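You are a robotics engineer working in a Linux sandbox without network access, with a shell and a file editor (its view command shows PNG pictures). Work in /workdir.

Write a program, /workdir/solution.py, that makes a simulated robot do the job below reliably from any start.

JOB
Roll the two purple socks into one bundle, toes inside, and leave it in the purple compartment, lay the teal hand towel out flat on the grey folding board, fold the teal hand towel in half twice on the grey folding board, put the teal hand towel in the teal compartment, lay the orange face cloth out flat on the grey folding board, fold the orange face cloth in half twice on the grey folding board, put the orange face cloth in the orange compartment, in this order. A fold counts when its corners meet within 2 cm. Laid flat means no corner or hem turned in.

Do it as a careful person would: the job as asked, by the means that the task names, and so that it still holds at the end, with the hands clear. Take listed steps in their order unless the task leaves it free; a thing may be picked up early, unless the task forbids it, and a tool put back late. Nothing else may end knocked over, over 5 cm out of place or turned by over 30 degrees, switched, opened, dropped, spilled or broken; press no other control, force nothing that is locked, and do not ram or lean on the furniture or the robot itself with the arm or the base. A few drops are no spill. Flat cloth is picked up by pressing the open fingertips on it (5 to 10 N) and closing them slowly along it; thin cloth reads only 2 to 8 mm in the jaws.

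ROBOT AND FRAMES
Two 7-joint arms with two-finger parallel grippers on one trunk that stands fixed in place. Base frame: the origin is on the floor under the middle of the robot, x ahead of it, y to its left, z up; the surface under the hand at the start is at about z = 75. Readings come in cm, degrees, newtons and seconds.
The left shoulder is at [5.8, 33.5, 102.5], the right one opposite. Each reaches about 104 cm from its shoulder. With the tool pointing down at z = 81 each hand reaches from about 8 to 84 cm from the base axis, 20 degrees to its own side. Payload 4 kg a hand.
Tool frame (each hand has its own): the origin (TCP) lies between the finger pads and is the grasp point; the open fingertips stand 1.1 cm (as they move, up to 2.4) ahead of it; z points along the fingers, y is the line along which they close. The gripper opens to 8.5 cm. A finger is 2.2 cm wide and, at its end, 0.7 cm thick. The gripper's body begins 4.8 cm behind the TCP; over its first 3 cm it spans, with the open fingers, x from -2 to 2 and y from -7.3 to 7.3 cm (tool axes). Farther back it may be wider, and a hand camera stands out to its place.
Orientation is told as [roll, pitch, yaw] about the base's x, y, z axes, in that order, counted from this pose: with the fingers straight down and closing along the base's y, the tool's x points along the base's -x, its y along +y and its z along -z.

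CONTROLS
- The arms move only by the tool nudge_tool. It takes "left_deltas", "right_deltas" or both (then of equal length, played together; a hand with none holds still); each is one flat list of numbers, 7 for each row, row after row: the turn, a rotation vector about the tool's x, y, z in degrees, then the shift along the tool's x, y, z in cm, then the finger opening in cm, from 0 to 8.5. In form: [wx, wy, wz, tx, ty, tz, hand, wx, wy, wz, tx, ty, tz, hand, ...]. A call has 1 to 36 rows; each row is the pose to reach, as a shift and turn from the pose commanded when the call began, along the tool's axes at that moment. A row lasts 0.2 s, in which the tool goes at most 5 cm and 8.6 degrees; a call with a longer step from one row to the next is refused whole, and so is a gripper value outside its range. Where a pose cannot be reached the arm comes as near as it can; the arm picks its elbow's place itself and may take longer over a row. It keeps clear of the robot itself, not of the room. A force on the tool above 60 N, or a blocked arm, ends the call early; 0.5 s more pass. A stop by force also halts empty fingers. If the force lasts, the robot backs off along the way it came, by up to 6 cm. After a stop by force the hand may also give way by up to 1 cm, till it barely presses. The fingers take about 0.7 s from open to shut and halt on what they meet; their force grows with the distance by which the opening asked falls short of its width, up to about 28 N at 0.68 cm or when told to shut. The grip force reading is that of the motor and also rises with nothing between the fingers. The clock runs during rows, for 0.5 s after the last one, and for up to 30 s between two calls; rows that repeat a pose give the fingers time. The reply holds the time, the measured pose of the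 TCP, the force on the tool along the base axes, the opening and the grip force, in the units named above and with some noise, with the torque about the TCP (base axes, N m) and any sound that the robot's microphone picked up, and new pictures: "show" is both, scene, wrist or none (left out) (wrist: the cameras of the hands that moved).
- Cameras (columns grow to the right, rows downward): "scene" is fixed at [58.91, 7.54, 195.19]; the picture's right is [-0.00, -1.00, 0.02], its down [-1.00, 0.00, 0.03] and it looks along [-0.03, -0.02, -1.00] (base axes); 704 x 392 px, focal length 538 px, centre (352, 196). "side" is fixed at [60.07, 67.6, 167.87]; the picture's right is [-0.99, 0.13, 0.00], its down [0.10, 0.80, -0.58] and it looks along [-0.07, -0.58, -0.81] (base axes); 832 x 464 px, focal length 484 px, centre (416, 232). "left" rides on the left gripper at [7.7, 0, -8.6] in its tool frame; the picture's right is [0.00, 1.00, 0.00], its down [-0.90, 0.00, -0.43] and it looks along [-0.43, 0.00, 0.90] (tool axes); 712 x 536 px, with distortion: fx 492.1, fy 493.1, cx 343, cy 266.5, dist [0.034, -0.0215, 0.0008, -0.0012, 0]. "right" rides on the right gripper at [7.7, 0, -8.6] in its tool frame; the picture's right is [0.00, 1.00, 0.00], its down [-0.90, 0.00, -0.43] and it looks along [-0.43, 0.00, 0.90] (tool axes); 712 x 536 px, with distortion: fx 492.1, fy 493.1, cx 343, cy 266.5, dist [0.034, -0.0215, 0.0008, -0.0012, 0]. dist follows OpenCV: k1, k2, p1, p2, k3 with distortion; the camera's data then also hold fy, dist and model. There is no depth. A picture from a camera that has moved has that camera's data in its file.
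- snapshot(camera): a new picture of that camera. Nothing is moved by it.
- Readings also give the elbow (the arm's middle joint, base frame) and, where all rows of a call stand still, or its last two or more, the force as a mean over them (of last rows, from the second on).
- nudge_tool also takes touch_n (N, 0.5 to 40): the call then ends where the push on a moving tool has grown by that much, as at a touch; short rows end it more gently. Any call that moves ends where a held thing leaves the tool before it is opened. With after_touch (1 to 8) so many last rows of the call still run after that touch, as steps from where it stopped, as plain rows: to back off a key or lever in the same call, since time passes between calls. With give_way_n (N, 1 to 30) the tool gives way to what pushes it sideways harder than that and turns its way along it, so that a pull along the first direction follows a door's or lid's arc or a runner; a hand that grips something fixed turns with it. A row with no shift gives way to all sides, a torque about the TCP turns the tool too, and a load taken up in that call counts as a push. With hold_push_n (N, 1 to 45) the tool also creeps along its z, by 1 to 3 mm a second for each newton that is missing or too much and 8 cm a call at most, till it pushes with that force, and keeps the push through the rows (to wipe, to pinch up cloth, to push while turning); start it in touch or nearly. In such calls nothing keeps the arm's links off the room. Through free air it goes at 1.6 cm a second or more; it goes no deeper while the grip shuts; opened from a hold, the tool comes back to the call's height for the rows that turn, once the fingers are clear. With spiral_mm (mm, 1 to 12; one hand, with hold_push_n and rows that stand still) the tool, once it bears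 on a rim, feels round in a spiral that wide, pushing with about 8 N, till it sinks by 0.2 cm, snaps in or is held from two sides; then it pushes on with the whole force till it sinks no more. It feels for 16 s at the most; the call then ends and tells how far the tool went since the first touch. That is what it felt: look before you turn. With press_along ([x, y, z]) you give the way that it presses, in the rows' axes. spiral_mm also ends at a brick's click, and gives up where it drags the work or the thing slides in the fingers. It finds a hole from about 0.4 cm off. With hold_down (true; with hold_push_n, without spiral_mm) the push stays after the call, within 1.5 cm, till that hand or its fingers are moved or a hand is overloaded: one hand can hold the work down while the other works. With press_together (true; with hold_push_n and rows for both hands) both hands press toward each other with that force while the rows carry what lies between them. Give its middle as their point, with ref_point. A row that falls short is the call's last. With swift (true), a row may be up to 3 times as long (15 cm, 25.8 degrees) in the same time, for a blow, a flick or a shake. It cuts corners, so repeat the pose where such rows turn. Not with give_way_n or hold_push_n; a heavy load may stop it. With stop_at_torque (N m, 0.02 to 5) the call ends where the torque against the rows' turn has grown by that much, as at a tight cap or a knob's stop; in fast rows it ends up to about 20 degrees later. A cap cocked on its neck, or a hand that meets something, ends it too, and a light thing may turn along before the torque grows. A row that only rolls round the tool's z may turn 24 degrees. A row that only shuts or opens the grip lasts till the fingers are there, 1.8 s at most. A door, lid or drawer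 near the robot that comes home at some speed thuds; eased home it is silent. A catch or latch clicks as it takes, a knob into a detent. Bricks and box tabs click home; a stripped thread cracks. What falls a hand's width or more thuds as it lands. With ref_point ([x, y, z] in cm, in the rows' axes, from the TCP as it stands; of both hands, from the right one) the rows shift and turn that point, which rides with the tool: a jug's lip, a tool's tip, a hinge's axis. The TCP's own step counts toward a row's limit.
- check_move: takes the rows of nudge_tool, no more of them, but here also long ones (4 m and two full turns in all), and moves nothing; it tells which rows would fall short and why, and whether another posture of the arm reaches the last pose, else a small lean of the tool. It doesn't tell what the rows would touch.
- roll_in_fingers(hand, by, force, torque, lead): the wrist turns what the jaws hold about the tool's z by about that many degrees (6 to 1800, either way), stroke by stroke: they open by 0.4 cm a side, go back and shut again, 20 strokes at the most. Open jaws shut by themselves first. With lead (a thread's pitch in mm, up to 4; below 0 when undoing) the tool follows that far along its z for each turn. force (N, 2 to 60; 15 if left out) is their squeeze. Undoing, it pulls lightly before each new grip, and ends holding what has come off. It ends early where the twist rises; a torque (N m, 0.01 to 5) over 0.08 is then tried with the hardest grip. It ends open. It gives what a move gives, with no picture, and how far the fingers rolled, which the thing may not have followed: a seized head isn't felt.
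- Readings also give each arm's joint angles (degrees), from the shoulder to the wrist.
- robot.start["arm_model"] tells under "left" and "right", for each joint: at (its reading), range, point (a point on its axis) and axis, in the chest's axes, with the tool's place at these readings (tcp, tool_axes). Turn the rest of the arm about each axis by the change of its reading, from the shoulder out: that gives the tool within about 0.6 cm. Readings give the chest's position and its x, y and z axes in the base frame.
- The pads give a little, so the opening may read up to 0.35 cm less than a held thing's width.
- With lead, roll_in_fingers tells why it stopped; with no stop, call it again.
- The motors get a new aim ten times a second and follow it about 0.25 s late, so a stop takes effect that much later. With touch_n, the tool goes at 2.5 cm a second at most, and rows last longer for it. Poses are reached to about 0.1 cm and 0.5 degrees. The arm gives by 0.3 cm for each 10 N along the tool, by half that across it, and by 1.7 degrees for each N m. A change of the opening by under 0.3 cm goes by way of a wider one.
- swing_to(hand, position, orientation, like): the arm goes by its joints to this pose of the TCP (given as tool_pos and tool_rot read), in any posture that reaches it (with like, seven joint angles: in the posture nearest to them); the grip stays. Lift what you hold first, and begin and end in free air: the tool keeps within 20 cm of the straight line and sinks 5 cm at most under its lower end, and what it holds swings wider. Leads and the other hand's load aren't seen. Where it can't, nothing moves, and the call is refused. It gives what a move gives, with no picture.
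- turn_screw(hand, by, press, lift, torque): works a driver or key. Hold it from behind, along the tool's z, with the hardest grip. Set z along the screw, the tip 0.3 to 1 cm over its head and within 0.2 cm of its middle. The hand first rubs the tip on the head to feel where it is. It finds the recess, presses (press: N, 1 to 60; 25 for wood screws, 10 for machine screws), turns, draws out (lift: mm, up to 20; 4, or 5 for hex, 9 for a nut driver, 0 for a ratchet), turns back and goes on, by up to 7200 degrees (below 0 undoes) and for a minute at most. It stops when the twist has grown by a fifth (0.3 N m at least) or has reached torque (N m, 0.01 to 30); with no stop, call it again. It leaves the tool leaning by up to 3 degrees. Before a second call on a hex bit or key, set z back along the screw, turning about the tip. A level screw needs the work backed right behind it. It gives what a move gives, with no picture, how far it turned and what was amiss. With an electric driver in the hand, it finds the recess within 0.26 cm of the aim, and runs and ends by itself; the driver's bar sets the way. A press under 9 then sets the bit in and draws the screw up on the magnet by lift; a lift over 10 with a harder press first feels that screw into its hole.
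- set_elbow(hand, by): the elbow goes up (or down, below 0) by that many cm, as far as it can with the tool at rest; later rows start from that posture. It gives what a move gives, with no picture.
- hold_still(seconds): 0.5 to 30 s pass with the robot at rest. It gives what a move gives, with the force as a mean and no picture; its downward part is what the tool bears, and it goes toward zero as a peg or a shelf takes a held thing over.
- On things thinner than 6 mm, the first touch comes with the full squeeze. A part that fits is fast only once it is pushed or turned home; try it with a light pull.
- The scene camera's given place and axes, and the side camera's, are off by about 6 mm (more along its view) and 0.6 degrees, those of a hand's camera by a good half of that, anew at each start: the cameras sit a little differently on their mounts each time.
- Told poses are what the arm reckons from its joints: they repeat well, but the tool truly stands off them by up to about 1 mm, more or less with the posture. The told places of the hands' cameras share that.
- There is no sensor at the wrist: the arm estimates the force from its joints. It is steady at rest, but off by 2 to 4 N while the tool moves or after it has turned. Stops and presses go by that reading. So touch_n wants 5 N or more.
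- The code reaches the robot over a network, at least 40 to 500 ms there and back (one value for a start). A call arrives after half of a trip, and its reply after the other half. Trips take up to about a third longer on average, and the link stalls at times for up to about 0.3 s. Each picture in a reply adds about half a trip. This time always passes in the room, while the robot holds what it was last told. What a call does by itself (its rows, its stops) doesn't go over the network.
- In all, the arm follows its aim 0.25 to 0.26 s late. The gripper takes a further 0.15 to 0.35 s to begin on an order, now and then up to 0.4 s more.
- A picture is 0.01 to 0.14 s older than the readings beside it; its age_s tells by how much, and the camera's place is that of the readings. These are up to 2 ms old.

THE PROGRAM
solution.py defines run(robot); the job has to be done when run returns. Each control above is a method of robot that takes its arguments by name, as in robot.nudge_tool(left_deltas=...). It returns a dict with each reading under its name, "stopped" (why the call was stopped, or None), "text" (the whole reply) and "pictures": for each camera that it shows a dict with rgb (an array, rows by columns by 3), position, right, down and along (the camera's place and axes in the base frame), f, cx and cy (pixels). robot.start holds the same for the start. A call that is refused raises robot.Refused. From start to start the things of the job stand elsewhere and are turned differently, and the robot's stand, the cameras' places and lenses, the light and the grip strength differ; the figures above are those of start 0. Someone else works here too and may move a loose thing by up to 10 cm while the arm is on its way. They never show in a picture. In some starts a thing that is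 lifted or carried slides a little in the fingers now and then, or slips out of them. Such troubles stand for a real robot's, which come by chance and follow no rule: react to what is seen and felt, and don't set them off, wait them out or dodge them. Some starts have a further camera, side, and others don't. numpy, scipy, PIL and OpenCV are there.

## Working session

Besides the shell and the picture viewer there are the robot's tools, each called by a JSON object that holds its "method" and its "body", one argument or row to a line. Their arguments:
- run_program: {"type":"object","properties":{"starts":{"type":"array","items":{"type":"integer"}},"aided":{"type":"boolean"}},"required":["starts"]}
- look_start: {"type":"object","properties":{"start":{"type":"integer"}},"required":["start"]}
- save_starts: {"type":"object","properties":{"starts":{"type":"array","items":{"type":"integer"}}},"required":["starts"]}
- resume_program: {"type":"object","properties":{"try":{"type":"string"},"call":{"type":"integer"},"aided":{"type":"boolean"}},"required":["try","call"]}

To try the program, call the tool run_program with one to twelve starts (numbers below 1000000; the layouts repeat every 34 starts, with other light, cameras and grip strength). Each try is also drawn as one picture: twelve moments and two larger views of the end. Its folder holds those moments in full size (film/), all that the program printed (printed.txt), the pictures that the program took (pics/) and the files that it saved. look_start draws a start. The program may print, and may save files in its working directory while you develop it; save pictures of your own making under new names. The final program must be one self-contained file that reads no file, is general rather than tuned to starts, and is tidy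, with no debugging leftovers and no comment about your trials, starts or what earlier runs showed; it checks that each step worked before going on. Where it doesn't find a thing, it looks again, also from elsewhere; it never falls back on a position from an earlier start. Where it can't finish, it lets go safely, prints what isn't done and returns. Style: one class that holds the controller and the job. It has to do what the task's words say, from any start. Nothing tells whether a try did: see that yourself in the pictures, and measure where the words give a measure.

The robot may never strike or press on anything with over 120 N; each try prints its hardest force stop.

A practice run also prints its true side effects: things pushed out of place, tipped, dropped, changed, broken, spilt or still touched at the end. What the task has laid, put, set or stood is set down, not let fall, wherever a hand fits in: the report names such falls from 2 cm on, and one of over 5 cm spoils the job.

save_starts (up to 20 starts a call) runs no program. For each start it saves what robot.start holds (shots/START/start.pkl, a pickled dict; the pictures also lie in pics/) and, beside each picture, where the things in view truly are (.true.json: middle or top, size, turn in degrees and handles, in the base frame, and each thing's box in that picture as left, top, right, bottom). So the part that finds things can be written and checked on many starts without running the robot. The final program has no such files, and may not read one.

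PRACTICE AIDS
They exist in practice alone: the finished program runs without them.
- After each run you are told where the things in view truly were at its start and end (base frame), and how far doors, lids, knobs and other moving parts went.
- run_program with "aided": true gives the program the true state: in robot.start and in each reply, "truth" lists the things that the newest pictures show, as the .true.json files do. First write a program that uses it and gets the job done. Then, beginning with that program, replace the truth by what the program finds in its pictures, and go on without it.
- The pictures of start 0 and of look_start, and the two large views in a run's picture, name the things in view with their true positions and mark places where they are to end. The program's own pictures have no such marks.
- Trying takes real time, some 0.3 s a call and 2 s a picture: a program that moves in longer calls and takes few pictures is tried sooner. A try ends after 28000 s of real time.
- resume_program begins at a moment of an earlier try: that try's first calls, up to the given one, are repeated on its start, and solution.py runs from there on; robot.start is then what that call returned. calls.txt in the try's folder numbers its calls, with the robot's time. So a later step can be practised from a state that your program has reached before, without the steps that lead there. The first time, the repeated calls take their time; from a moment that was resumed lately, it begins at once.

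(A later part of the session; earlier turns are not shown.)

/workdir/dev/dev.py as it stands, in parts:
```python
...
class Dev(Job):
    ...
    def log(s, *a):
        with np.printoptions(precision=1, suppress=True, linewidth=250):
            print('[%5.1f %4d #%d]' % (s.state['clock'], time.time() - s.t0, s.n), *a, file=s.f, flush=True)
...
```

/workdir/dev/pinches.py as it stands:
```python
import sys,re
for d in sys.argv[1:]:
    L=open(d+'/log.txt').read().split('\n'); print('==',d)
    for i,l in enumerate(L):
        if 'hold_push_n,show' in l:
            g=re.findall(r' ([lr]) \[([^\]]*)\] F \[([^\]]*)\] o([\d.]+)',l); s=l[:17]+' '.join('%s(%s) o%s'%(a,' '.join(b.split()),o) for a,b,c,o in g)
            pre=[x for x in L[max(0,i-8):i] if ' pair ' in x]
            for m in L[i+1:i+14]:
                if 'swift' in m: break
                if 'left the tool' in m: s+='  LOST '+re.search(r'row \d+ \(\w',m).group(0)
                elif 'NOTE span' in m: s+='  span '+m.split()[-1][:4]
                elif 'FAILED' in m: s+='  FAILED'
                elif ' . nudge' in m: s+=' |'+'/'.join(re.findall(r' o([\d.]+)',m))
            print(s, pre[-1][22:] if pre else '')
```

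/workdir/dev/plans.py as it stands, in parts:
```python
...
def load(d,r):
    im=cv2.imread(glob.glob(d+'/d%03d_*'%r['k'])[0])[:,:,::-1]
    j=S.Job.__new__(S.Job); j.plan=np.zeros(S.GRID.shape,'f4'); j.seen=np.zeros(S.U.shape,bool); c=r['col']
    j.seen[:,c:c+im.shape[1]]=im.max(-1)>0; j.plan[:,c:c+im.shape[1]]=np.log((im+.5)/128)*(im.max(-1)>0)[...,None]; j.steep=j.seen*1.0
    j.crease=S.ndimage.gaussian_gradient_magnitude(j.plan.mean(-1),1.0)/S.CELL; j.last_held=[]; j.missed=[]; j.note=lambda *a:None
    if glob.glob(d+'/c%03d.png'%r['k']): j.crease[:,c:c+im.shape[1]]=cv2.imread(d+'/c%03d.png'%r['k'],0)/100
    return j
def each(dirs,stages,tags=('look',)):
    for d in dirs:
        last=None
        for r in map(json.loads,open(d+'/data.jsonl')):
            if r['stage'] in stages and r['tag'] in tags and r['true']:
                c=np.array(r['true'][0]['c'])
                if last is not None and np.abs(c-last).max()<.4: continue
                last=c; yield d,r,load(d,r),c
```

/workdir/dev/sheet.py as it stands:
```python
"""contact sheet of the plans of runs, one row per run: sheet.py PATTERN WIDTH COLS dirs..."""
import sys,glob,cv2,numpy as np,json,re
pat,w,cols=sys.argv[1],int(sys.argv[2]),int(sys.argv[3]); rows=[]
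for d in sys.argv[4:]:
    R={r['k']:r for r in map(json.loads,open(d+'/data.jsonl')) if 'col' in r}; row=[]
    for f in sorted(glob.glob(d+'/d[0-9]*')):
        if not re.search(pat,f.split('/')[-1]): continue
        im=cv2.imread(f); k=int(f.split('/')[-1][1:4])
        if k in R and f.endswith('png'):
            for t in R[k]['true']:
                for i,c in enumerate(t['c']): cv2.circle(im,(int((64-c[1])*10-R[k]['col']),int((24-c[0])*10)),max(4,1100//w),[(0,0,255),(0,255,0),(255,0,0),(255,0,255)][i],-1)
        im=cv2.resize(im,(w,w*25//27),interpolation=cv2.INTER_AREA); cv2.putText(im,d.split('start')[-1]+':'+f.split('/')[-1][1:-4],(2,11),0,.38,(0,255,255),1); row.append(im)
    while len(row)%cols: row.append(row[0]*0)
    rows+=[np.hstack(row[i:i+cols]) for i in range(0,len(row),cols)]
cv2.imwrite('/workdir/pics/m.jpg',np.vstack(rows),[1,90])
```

```bash
cd /workdir/dev; python sheet.py 'flatlook' 200 8 ../runs/008_start12 ../runs/008_start14 ../runs/008_start18; python pinches.py ../runs/008_start12 ../runs/008_start14 ../runs/008_start18 | cut -c1-200
```

```text
== ../runs/008_start12
[ 55.1  166 #19] l(0.2 10. 2.6) o0.29 r(7. -10. 2.8) o0.60 |5.04/5.04 
[ 82.5  277 #25] l(-4.4 30.2 2.3) o0.77 
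[107.7  369 #32] l(-1.8 13.9 3.) o1.08 r(-5.7 -1. 3.) o0.77 |0.84/0.77 |0.79/0.77 |0.77/0.77  span 15.6 |0.72/0.79 |3.65/3.65 pair d5 [[3.0, 6.3, 0.4], [-7.1, -5.2, 0.4], [-3.6, -1.2, 3.4], [3.3, 12.3
[140.0  552 #41] l(-12.6 5.4 3.3) o0.79 r(-14. -10.7 3.1) o1.01 |0.67/0.89 |0.65/0.89 |0.43/0.89  span 24.8 |0.43/0.84 |3.65/3.65 pair d6 [[-4.1, 3.8, 0.4], [-12.5, -14.6, 0.4], [-14.7, -10.8, 2.6], [
[174.8  712 #50] l(-3.4 -2.4 2.9) o0.84 r(-13.4 -16.2 3.) o0.77 |0.72/0.77 |0.72/0.72 |0.36/0.72  span 17.4 |0.36/0.77 |3.65/3.55 pair d7 [[0.6, -3.5, 0.4], [-12.0, -20.3, 0.8], [-1.8, -6.5, 0.8], [-1
[199.9  832 #59] l(-16.1 5.8 2.8) o0.79 r(-13.9 -12.6 2.9) o0.91 |0.43/0.84 |0.29/0.84 |0.29/0.79  span 19.5 |0.24/0.77 |3.65/3.65 pair d8 [[-18.5, 7.2, 0.4], [-17.4, -15.1, 1.6], [-5.2, -17.0, 0.4], 
[233.5  973 #69] l(-11.1 5.5 2.7) o0.72 pair d9 [[-14.3, 8.8, 1.0], [-12.9, -14.6, 0.4], [-6.7, -9.8, 0.4], [9.5, 2.8, 0.4]] open 0.61 top 3.5
[261.1 1099 #76] l(-1.6 13.3 2.7) o0.84 r(4. -7.6 3.) o1.01 |0.79/0.91 |0.77/0.89 |0.77/0.84  span 23.3 |0.72/0.84 |3.65/3.65 pair d10 [[-3.4, 17.0, 0.4], [-2.3, -2.1, 0.4], [0.4, -13.9, 1.2], [-3.1, 
[287.1 1230 #85] l(-1.3 -1.7 2.9) o0.48 r(-12.1 -17.2 2.8) o0.41 |0.36/0.29 |0.36/0.24 |0.36/0.24  span 21.6 |0.48/0.24 |3.60/3.65 pair d11 [[-15.9, 13.2, 0.4], [1.2, -2.6, 1.4], [-11.2, -19.6, 0.4], 
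[312.8 1329 #94] l(7.1 9. 2.9) o0.72 r(7.5 -13.1 3.) o0.84 |0.53/0.29 |3.65/3.60 
[344.4 1431 #106]l(-9.1 -13.1 2.9) o0.89 |0.84 |3.65 
[375.1 1535 #118]r(-9.3 -1.5 3.5) o1.13 |1.01 |1.03 |2.83 
[408.5 1673 #127]l(1.8 30. 2.) o0.67 
[435.2 1789 #135]l(-1.7 14.5 3.2) o0.84 r(-8.5 -16.3 3.2) o0.89 |0.77/0.84 |0.72/0.79 |0.72/0.79  span 34.1 |0.67/0.79 |3.60/3.60  pair d29 [[-6.3, 5.2, 0.4], [-6.1, 14.4, 0.4], [5.3, -15.7, 0.4], [-7
[467.1 1962 #144]l(1.4 11.2 2.9) o0.79 r(-14. -16.6 2.9) o1.15 |0.65/1.01 |0.41/0.96 |0.41/0.96  span 32.4 |0.41/0.89 |3.60/3.55  pair d30 [[5.1, 12.3, 0.6], [-12.0, 16.6, 0.4], [-1.2, -12.1, 0.4], [-
[497.9 2104 #153]l(-14. 15.7 2.9) o0.72 r(-17.5 -4.9 2.9) o0.00  FAILED |0.72/0.00 |4.51/4.49  pair d31 [[-17.0, 18.5, 0.4], [3.8, 15.3, 1.2], [-21.0, -3.3, 1.2], [-16.9, -17.7, 1.2]] open 0.59 top 3.
[520.1 2187 #159]l(0.6 13.2 2.8) o0.72 r(-14.7 -16.1 3.1) o0.79 |0.72/0.67 |0.72/0.67 |0.72/0.67  span 40.3 |0.72/0.67 |3.65/3.55  pair d34 [[-16.6, 18.4, 0.4], [4.0, 15.3, 1.0], [-20.9, -3.0, 1.4], [
[554.9 2278 #169]l(-3.6 8.8 2.8) o0.00  FAILED |4.49  pair d35 [[0.5, 10.1, 0.6], [-12.8, 23.0, 1.4], [0.7, -10.8, 0.4], [-17.9, -22.7, 0.8]] open 0.58 top 2.5
[577.7 2326 #175]l(-3.6 8.7 2.9) o0.07  FAILED |4.49  pair d37 [[1.3, 10.1, 0.4], [-12.4, 22.6, 1.4], [0.7, -10.8, 0.4], [-17.9, -22.5, 1.0]] open 0.59 top 2.5
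[595.8 2362 #181]l(-4.3 8.2 3.1) o0.79  pair d39 [[1.2, 10.5, 0.4], [-12.3, 22.5, 1.2], [0.9, -10.8, 0.4], [-17.9, -22.2, 1.0]] open 0.59 top 2.6
[622.4 2463 #188]l(-0.4 17.2 2.9) o1.01 r(-1.8 -10.3 3.) o0.89 |0.96/0.55 |0.96/0.53 |0.96/0.55  span 28.9 |0.91/0.55 |3.65/3.55  pair d40 [[4.0, 18.3, 1.4], [-4.8, 9.4, 0.4], [1.5, 1.2, 0.4], [-3.7, 
[649.4 2575 #197]l(-13.7 15.1 2.6) o0.72 r(-13.1 -13.9 2.7) o0.96 |0.72/0.91 |0.72/0.89 |0.72/0.89  span 30.3 |0.67/0.84 |3.60/3.65  pair d41 [[-13.8, 19.0, 4.0], [-1.8, 17.9, 1.0], [-1.3, -0.3, 0.4],
[682.8 2720 #206]l(-14.1 14.8 2.6) o0.79 r(-14.7 -15.3 2.7) o0.72 |0.79/0.72 |0.72/0.67 |0.67/0.67  span 31.6 |0.67/0.67 |3.60/3.55  pair d42 [[-15.0, 18.2, 4.4], [-3.5, 20.8, 1.4], [-3.2, -2.0, 0.4],
[714.2 2864 #216]l(-1.2 15.5 3.3) o0.77  pair d43 [[-15.4, 18.0, 4.4], [0.2, 18.7, 0.4], [-3.2, -2.0, 0.4], [-15.2, -19.6, 1.4]] open 0.36 top 4.5
[740.6 2970 #223]l(-7.1 3.8 3.2) o0.89 r(-6.9 -19.2 2.9) o0.43 |0.79/0.43 |0.77/0.41 |0.77/0.41  span 24.7 |0.65/0.43 |3.65/3.65  pair d44 [[1.1, 4.7, 0.4], [-0.0, 20.1, 0.8], [-0.4, -12.8, 0.4], [-8.
[766.0 3068 #232]l(-2.7 13.1 3.3) o2.57 r(-13.1 -11.3 2.8) o3.43  LOST row 7 (r |0.65/0.91 |0.65/0.84 |0.60/0.79 |0.60/0.79  span 38.9 |0.67/0.79 |3.55/3.60  pair d45 [[-4.4, 8.2, 0.4], [1.5, 12.9, 0.
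[774.2 3109 #233]l(-2.6 13. 3.) o0.65 r(-12.9 -11.5 2.9) o0.91 |0.65/0.84 |0.60/0.79 |0.60/0.79  span 38.9 |0.67/0.79 |3.55/3.60  pair d45 [[-4.4, 8.2, 0.4], [1.5, 12.9, 0.4], [2.4, -4.0, 0.4], [-13.5
[809.1 3250 #242]l(-12.7 18.4 2.7) o0.77 r(-1.5 -10.1 2.9) o0.60 |0.72/0.55 |0.67/0.55 |0.67/0.55  span 32.5 |0.67/0.55 |3.55/3.65  pair d46 [[4.1, 8.6, 0.8], [-14.1, 22.0, 2.8], [2.3, -11.4, 0.4], [-
== ../runs/008_start14
[ 54.2  116 #19] l(0.1 10. 2.6) o0.28 r(7.2 -10. 2.6) o0.24 |5.04/5.00 
[ 79.8  208 #25] l(-8.1 28.7 2.1) o0.80 
[105.5  284 #33] l(0.9 4.9 3.1) o0.28 
[132.5  385 #40] l(-4.6 15.6 2.9) o0.68 r(-7.6 -3.3 3.5) o0.80 |0.64/0.76 |0.64/0.76 |0.64/0.76  span 18.4 |0.64/0.76 |3.64/3.64 pair d6 [[-7.2, 18.9, 0.3], [-11.4, -4.9, 1.8], [-2.3, -10.6, 0.3], [-5
[155.8  489 #49] l(3.5 1.5 2.9) o0.68 r(-6.3 -14. 2.8) o0.36 |0.48/0.32 |0.48/0.00  LOST row 5 (r |0.44/0.00  span 14.7 pair d7 [[-14.6, 9.0, 0.3], [-15.5, -14.4, 0.3], [-5.3, -16.1, 0.3], [5.8, 1.6, 
[182.4  582 #59] l(-2.3 12.8 2.9) o1.80 r(0.8 -3.2 3.2) o1.20  LOST row 9 (l |0.88/0.56 |0.80/0.56 |0.68/0.52 |0.68/0.52  span 16.2 |0.72/0.52 |3.60/3.64 pair d8 [[3.9, -3.5, 0.3], [-8.9, -14.4, 0.6],
[185.4  599 #60] l(-2.5 12.9 2.9) o0.88 r(0.7 -3.3 3.1) o0.56 |0.80/0.56 |0.68/0.52 |0.68/0.52  span 16.2 |0.72/0.52 |3.60/3.64 pair d8 [[3.9, -3.5, 0.3], [-8.9, -14.4, 0.6], [4.3, -1.1, 0.6], [-1.5, 
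[208.5  706 #69] l(1.6 5. 2.8) o0.84 r(-0.4 -16. 2.9) o0.48 |0.28/0.48 |0.24/0.48 |0.24/0.48  span 21.6 |0.28/0.48 |3.56/3.56 pair d9 [[3.7, 6.4, 0.3], [1.4, -17.6, 0.3], [-10.7, -11.1, 1.6], [-12.6, 
[232.3  792 #78] l(7.5 7.2 2.8) o0.68 r(6.7 -14.8 2.8) o0.80 |0.24/0.36 |3.64/3.56 
[266.5  893 #92] l(-11.4 -12.1 2.8) o0.84 |0.72 |3.00 
[295.6  997 #104]r(-9.4 -0.8 3.6) o0.92 |0.88 |0.92 |2.80 
[326.9 1137 #113]l(-1.7 28.2 2.) o0.72 
[357.4 1300 #121]l(-0.6 12.9 3.) o0.84 r(8.1 -12. 2.8) o0.72 |0.64/0.40 |0.60/0.40 |0.48/0.40  span 26.9 |0.48/0.44 |3.56/3.64  pair d27 [[-5.1, 7.2, 0.3], [0.4, 18.7, 5.3], [11.7, -13.9, 0.3], [-11.1
[389.8 1469 #130]l(-0.2 16.1 3.) o0.76 r(-14.2 -13.9 2.7) o0.80 |0.72/0.80 |0.68/0.76 |0.68/0.76  span 40.2 |0.72/0.76 |3.60/3.56  pair d28 [[0.8, 16.3, 0.3], [-12.6, 21.7, 3.1], [-16.9, -15.9, 3.3], 
[423.5 1644 #139]l(-13.5 18. 3.1) o0.68 r(-17. -14. 2.9) o0.76 |0.64/0.72 |0.64/0.72 |0.64/0.72  span 36.2 |0.64/0.76 |3.64/3.64  pair d29 [[-13.2, 20.4, 2.8], [0.6, 9.8, 0.6], [-20.6, -16.4, 0.1], [0
[457.4 1784 #149]l(-3.4 -6.3 2.8) o0.72  pair d30 [[-14.9, 24.2, 3.4], [3.1, 12.7, 0.6], [-15.0, -20.7, 0.3], [0.8, -6.9, 0.3]] open 0.58 top 3.5
[486.2 1932 #156]l(-2.8 15.8 3.) o1.12 r(0.7 -9.8 3.3) o0.80 |1.08/0.76 |1.08/0.72 |1.08/0.72  span 26.5 |1.04/0.84 |3.64/3.64  pair d31 [[4.4, -11.2, 0.5], [-4.0, -17.2, 0.4], [-8.1, -2.0, 2.7], [-0.
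[518.9 2097 #165]l(-11.1 10.3 2.9) o0.00 r(-4.8 -16.3 3.1) o0.88  FAILED |0.00/0.88 |4.48/4.48  pair d32 [[-15.2, -17.7, 1.6], [-5.7, -18.5, 0.3], [-6.5, -1.8, 0.4], [-21.6, 11.8, 2.0]] open 0.43 top 
[536.4 2164 #171]l(-18.3 12. 3.2) o1.52 r(-11.1 -13. 3.2) o0.64  LOST row 9 (l |0.84/0.64 |0.76/0.60 |0.76/0.60 |0.76/0.60  span 28.9 |0.80/0.64 |3.60/3.64  pair d35 [[-13.3, -16.9, 1.0], [-4.2, -21.1
[543.6 2196 #172]l(-18.4 12.1 3.1) o0.84 r(-11.4 -13.1 3.) o0.64 |0.76/0.60 |0.76/0.60 |0.76/0.60  span 28.9 |0.80/0.64 |3.60/3.64  pair d35 [[-13.3, -16.9, 1.0], [-4.2, -21.1, 0.6], [-6.8, -1.4, 0.4]
[576.4 2289 #181]l(-12.9 13. 2.9) o0.80 r(0.9 -13.6 2.9) o0.64 |0.76/0.56 |0.68/0.36 |0.64/0.36  span 37.7 |0.64/0.36 |3.64/3.56  pair d36 [[-16.8, -17.1, 0.7], [4.3, -15.7, 0.9], [0.7, 9.2, 0.4], [-1
[607.2 2373 #191]l(-7.5 -6.6 3.) o0.44  pair d37 [[-2.8, -7.1, 0.8], [-13.8, -21.9, 0.7], [-0.1, 14.2, 1.0], [-17.1, 23.0, 0.3]] open 0.59 top 3.2
[638.0 2498 #198]l(-2.3 16.3 3.) o0.68 r(-5.9 -5.3 3.3) o0.76 |0.68/0.72 |0.64/0.68 |0.64/0.68  span 24.9 |0.68/0.68 |3.68/3.60  pair d38 [[-9.2, -9.2, 1.5], [7.9, 5.9, 0.8], [5.3, 2.0, 0.3], [-4.6, -
[670.0 2637 #207]l(4.7 8.6 2.8) o0.80 r(-13.5 -12.2 2.7) o1.12 |0.76/0.64 |0.68/0.60 |0.68/0.60  span 27.0 |0.68/0.64 |3.60/3.64  pair d39 [[-15.1, -15.9, 0.5], [-4.3, 4.2, 0.8], [-0.1, 17.7, 0.6], [8
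[702.0 2779 #216]l(1.4 15.8 2.8) o0.80 r(-15.1 -13.5 2.6) o0.76 |0.68/0.76 |0.68/0.72 |0.68/0.72  span 41.3 |0.68/0.72 |3.60/3.60  pair d40 [[-17.6, -16.6, 1.1], [-5.1, 2.7, 0.3], [4.0, 19.0, 0.7], [-
[736.1 2924 #226]r(-0.3 -9.7 2.8) o0.72  pair d41 [[-14.6, -23.8, 1.4], [3.5, -11.5, 0.8], [-14.2, 23.7, 2.5], [3.2, 10.2, 1.0]] open 0.57 top 3.0
[765.0 3037 #233]l(-6.1 15.2 3.1) o0.68 r(-1.8 -16.3 2.9) o0.72 |0.60/0.60 |0.60/0.60 |0.60/0.60  span 31.7 |0.60/0.60 |3.60/3.64  pair d42 [[-3.7, -3.0, 0.3], [0.8, -17.7, 1.4], [-3.2, 17.9, 0.7], [-
== ../runs/008_start18
[ 69.7  121 #21] l(0.2 9.9 2.6) o0.28 r(7.1 -10. 2.7) o0.28 |5.00/5.04 
[ 89.2  208 #27] l(-4.5 31. 2.1) o0.72 
[112.4  298 #34] l(-2. 16. 3.1) o2.32 r(-8.9 -0.1 3.3) o1.24  LOST row 9 (l |0.80/0.40 |0.72/0.40 |0.72/0.40 |0.72/0.40  span 20.3 |0.72/0.40 |3.64/3.60 pair d5 [[2.6, 8.4, 2.5], [-7.9, -4.0, 0.3], [4
[119.4  340 #35] l(-1.9 16. 3.1) o0.80 r(-9.1 0. 3.1) o0.40 |0.72/0.40 |0.72/0.40 |0.72/0.40  span 20.3 |0.72/0.40 |3.64/3.60 pair d5 [[2.6, 8.4, 2.5], [-7.9, -4.0, 0.3], [4.4, 0.1, 0.3], [2.0, 11.6, 
[149.8  469 #44] l(-3. 3. 2.9) o0.64 r(-7.6 -15.2 2.9) o0.68 |0.40/0.56 |0.40/0.52 |0.40/0.52  span 17.8 |0.44/0.56 |3.64/3.64 pair d6 [[0.3, 5.0, 0.3], [-5.2, -18.9, 0.3], [-3.1, -10.1, 0.9], [-10.1,
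[173.5  568 #53] l(-16.8 4.1 2.8) o0.76 r(-17.3 -14.5 2.7) o0.52 |0.28/0.24 |0.28/0.24 |0.28/0.24  span 20.0 |0.28/0.24 |3.68/3.64 pair d7 [[-18.6, 6.0, 1.0], [-18.8, -16.4, 0.5], [5.3, -18.1, 0.3], [
[197.1  637 #62] l(9. 5.3 2.9) o0.40 r(9.1 -16.3 2.8) o0.84 |0.28/0.60 |3.60/3.60 
[219.8  712 #71] l(-9.2 -16. 2.9) o0.92 |0.88 |3.60 
[249.1  817 #83] r(-7.9 -3.5 3.6) o0.96 |0.88 |0.88 |2.80 
[279.4  958 #92] l(1.8 30.4 2.) o0.64 
[314.4 1164 #100]l(-4.4 16.1 2.9) o0.84 r(-3.9 -16.7 2.9) o0.64 |0.80/0.48 |0.80/0.48 |0.80/0.48  span 33.6 |0.80/0.48 |3.60/3.60 pair d24 [[-1.2, 7.7, 0.3], [-7.5, 17.0, 3.9], [-5.0, -15.9, 0.9], [-5
[341.3 1334 #109]l(-13. 6.5 3.5) o0.84 r(-12.5 -15.2 3.2) o1.04 |0.72/0.84 |0.72/0.84 |0.72/0.84  span 21.1 |0.80/0.88 |3.60/3.60  pair d25 [[-5.6, 15.0, 0.3], [-18.2, 18.7, 1.3], [-16.1, -15.4, 1.7],
[366.4 1475 #118]l(-5.5 17.1 2.9) o0.52 r(-11.7 -10.5 3.4) o1.24 |0.52/1.20 |0.52/1.20 |0.52/1.20  span 32.4 |0.52/1.20 |3.60/3.60  pair d26 [[2.8, 10.9, 0.3], [-3.0, 17.8, 0.3], [-14.5, -9.5, 0.3], [
[399.5 1638 #128]l(-4.6 9. 2.8) o0.64  pair d27 [[-1.0, 11.2, 0.3], [-15.8, 21.8, 0.7], [-12.4, -15.6, 0.6], [-14.1, -21.9, 2.8]] open 0.45 top 4.0
[426.7 1769 #135]l(-3.5 11.4 3.1) o0.84 r(-7.4 -18.7 3.) o0.76 |0.76/0.72 |0.72/0.72 |0.72/0.72  span 34.5 |0.80/0.72 |3.60/3.60  pair d28 [[-0.7, 18.4, 0.3], [-1.8, 1.3, 0.3], [-8.6, -21.5, 0.4], [3.
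[457.7 1936 #144]l(-7.6 2.9 3.1) o0.80 r(-13.6 -16.4 3.2) o0.88 |0.76/0.76 |0.76/0.76 |0.76/0.76  span 20.8 |0.76/0.80 |3.56/3.60  pair d29 [[-15.6, 25.9, 1.9], [-1.5, 13.8, 0.3], [-14.3, -17.9, 0.7],
[485.6 2082 #153]l(-0.4 17.9 2.9) o0.92 r(-13.3 -9.5 3.1) o0.88 |0.88/0.80 |0.80/0.76 |0.80/0.76  span 35.3 |0.84/0.80 |3.64/3.60  pair d30 [[-1.8, 19.3, 0.3], [-3.6, 9.2, 1.7], [-13.7, -11.4, 2.4], [
[518.2 2216 #163]l(-5.9 10.1 2.8) o0.64  pair d31 [[-14.7, 15.6, 0.8], [-1.9, 11.7, 0.3], [-16.5, -19.5, 1.2], [-5.8, -12.9, 0.6]] open 0.42 top 4.0
[550.9 2305 #170]l(-2.8 15.8 2.9) o0.76 r(-5.3 -19.5 2.9) o0.40 |0.28/0.40 |0.28/0.40 |0.28/0.40  span 40.6 |0.28/0.36 |3.60/3.56  pair d32 [[-6.8, 4.2, 0.3], [-3.7, 21.5, 3.0], [-5.4, -14.8, 1.0], [-
[583.3 2400 #179]l(0. 8.5 2.9) o0.64 r(-12.5 -18.8 3.) o0.64 |0.40/0.28 |0.40/0.28 |0.40/0.28  span 31.3 |0.40/0.24 |3.60/3.64  pair d33 [[3.6, 9.5, 0.7], [-14.0, 23.2, 2.4], [-2.8, -8.9, 1.6], [-15.2
[607.2 2486 #188]l(-14.2 16.6 2.8) o0.52 r(-11.8 -16.4 3.1) o0.84 |0.56/0.68 |0.52/0.64 |0.52/0.64  span 33.3 |0.52/0.68 |3.64/3.56  pair d34 [[-16.5, 18.0, 0.3], [2.9, 17.0, 0.3], [-0.4, -15.6, 0.6],
[630.0 2585 #197]l(-13.3 15.8 2.9) o0.40 r(-12.1 -16.4 3.) o0.88 |0.40/0.88 |0.40/0.84 |0.40/0.84  span 32.3 |0.40/0.84 |3.60/3.64  pair d35 [[-15.4, 17.3, 0.5], [8.5, 16.2, 0.3], [-2.4, -16.7, 1.1], 
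[663.9 2708 #209]l(-11.4 3.3 2.9) o0.76  pair d36 [[-15.5, 17.1, 0.8], [7.3, 13.9, 0.3], [-4.7, -17.7, 0.7], [-16.5, -20.4, 1.2]] open 0.74 top 3.8
[693.2 2864 #216]l(-4.4 7.6 3.2) o0.44 r(2.8 -6. 2.9) o0.72 |0.44/0.64 |0.40/0.64 |0.40/0.64  span 19.2 |0.40/0.64 |3.60/3.64  pair d37 [[-1.5, 17.1, 0.3], [-0.5, -2.8, 0.2], [3.4, -9.3, 1.4], [-7.6, 
```

View /workdir/pics/m.jpg

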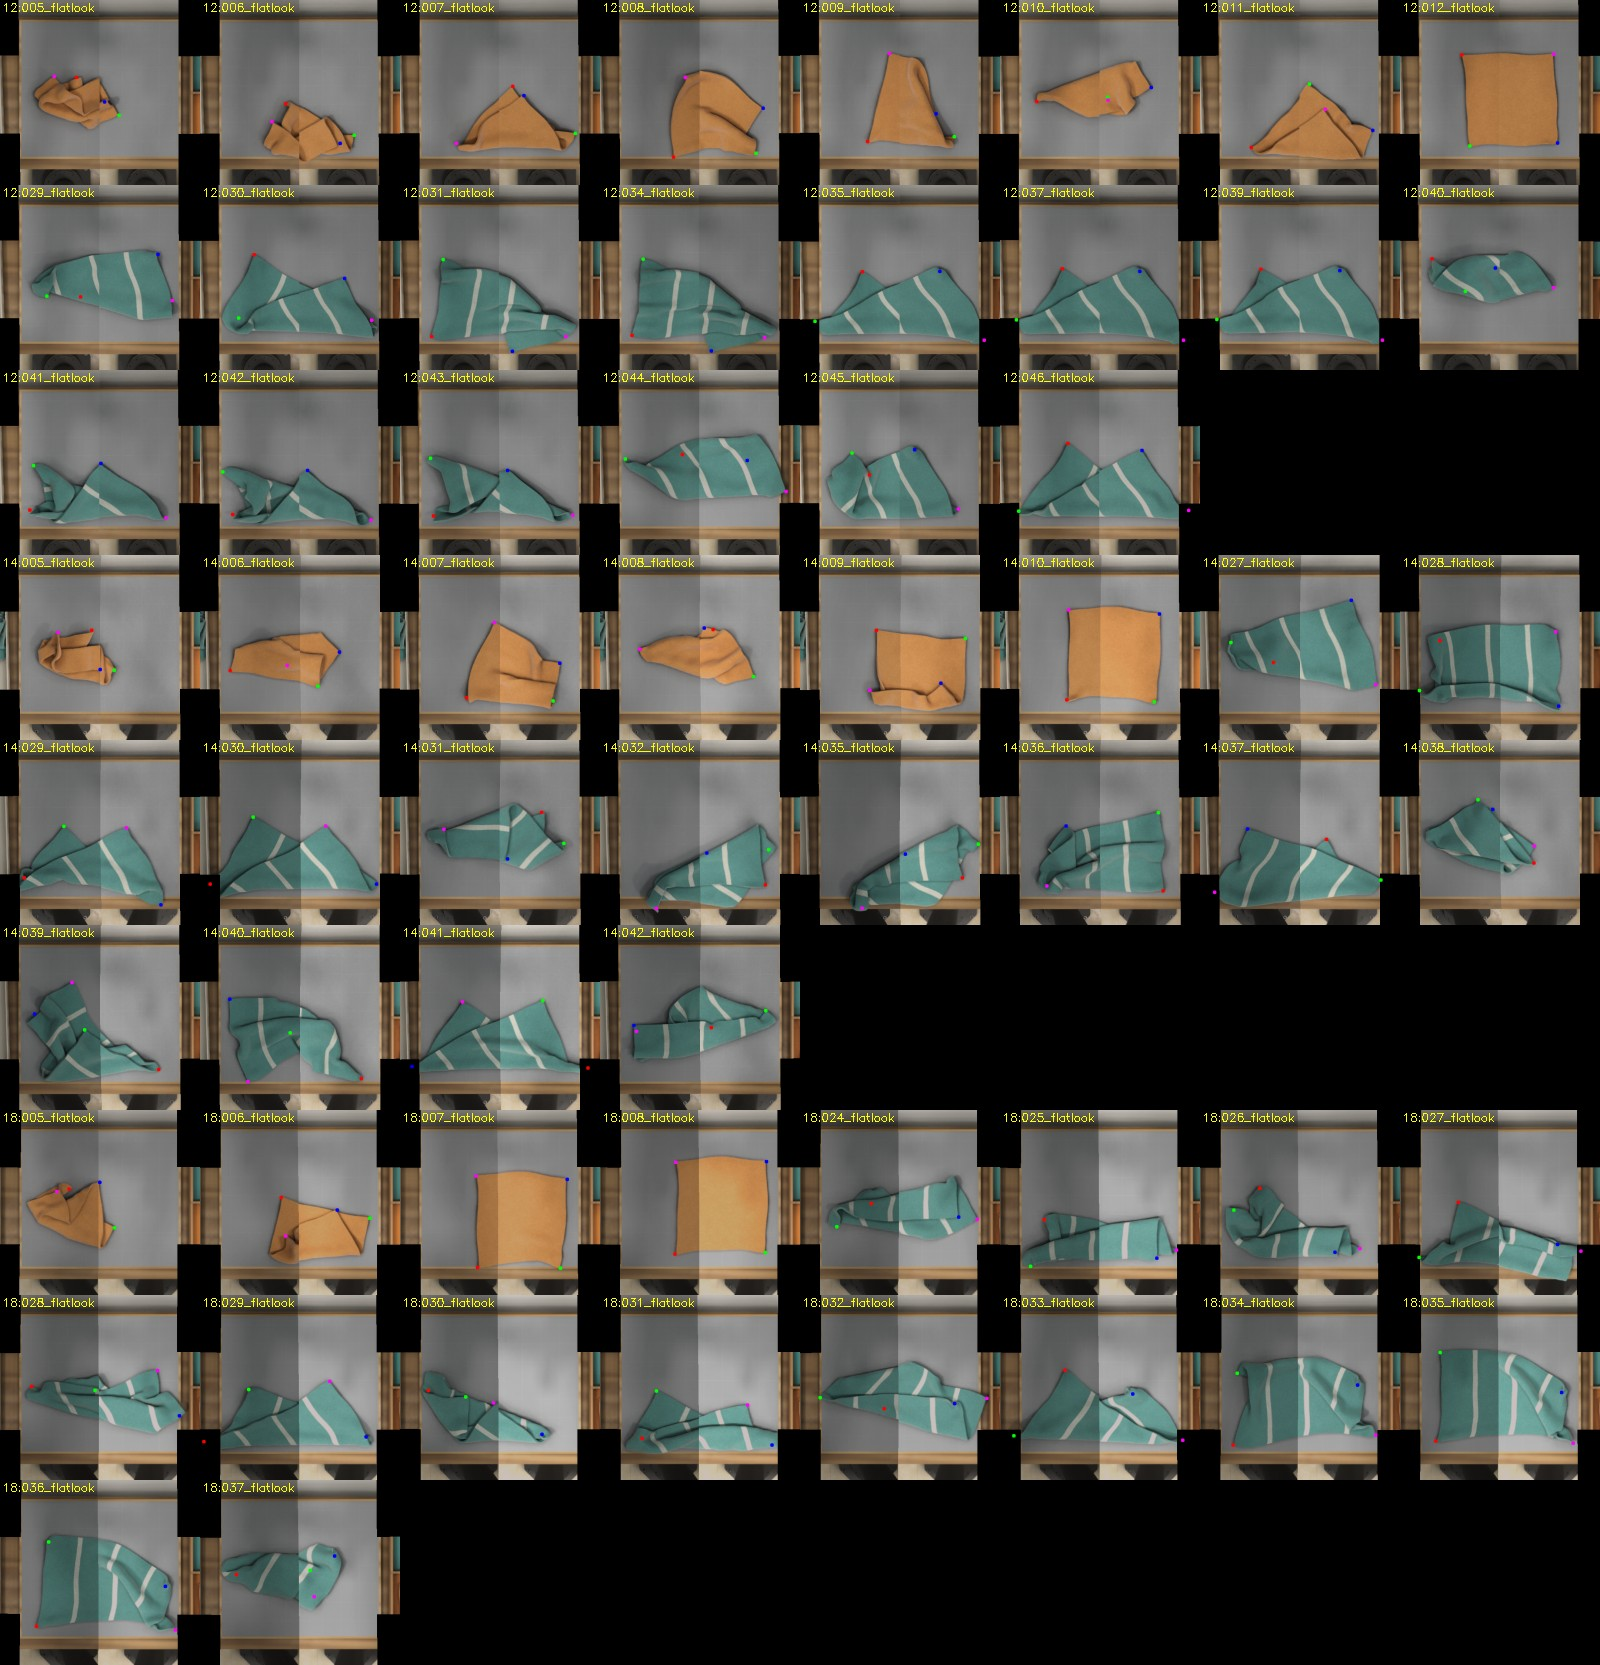

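```bash
cd /workdir/dev; cat > sheet2.py <<'E'
"""sheet2.py WIDTH COLS dirs: flatten looks with the grips that followed"""
import sys,glob,cv2,numpy as np,json,re
w,cols=int(sys.argv[1]),int(sys.argv[2]); row=[]
for d in sys.argv[3:]:
    d,_,what=d.partition(':')
    R={r['k']:r for r in map(json.loads,open(d+'/data.jsonl')) if 'col' in r and r['stage']=='flat' and r['tag']=='look' and what in r['what']}
    L=open(d+'/log.txt').read().split('\n'); G={}; k=None
    for l in L:
        m=re.search(r'TRUE look d(\d+)',l)
        if m: k=int(m.group(1))
        if 'hold_push_n,show' in l and k not in G: G[k]=[([float(x) for x in b.split()],float(o)) for b,o in re.findall(r' [lr] \[([^\]]*)\] F \[[^\]]*\] o([\d.]+)',l)]
    for k,r in R.items():
        im=cv2.imread(glob.glob(d+'/d%03d_*'%k)[0]); px=lambda c:(int((64-c[1])*10-r['col']),int((24-c[0])*10))
        for t in r['true']:
            for i,c in enumerate(t['c']): cv2.circle(im,px(c),max(4,1100//w),[(0,0,255),(0,255,0),(255,0,0),(255,0,255)][i],-1)
        for p,o in G.get(k,[]): cv2.drawMarker(im,px(p),(0,255,255) if o>.09 else (0,0,0),cv2.MARKER_TILTED_CROSS,22,4)
        im=cv2.resize(im[30:490],(w,w*23//27),interpolation=cv2.INTER_AREA); cv2.putText(im,d.split('start')[-1]+':%d'%k,(2,12),0,.45,(0,255,255),1); row.append(im)
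while len(row)%cols: row.append(row[0]*0)
cv2.imwrite('/workdir/pics/m.jpg',np.vstack([np.hstack(row[i:i+cols]) for i in range(0,len(row),cols)]),[1,90])
E
python sheet2.py 200 8 ../runs/008_start22 ../runs/008_start33 ../runs/008_start20:orange ../runs/008_start17:orange ../runs/008_start13:orange
```

```text
(no output)
```

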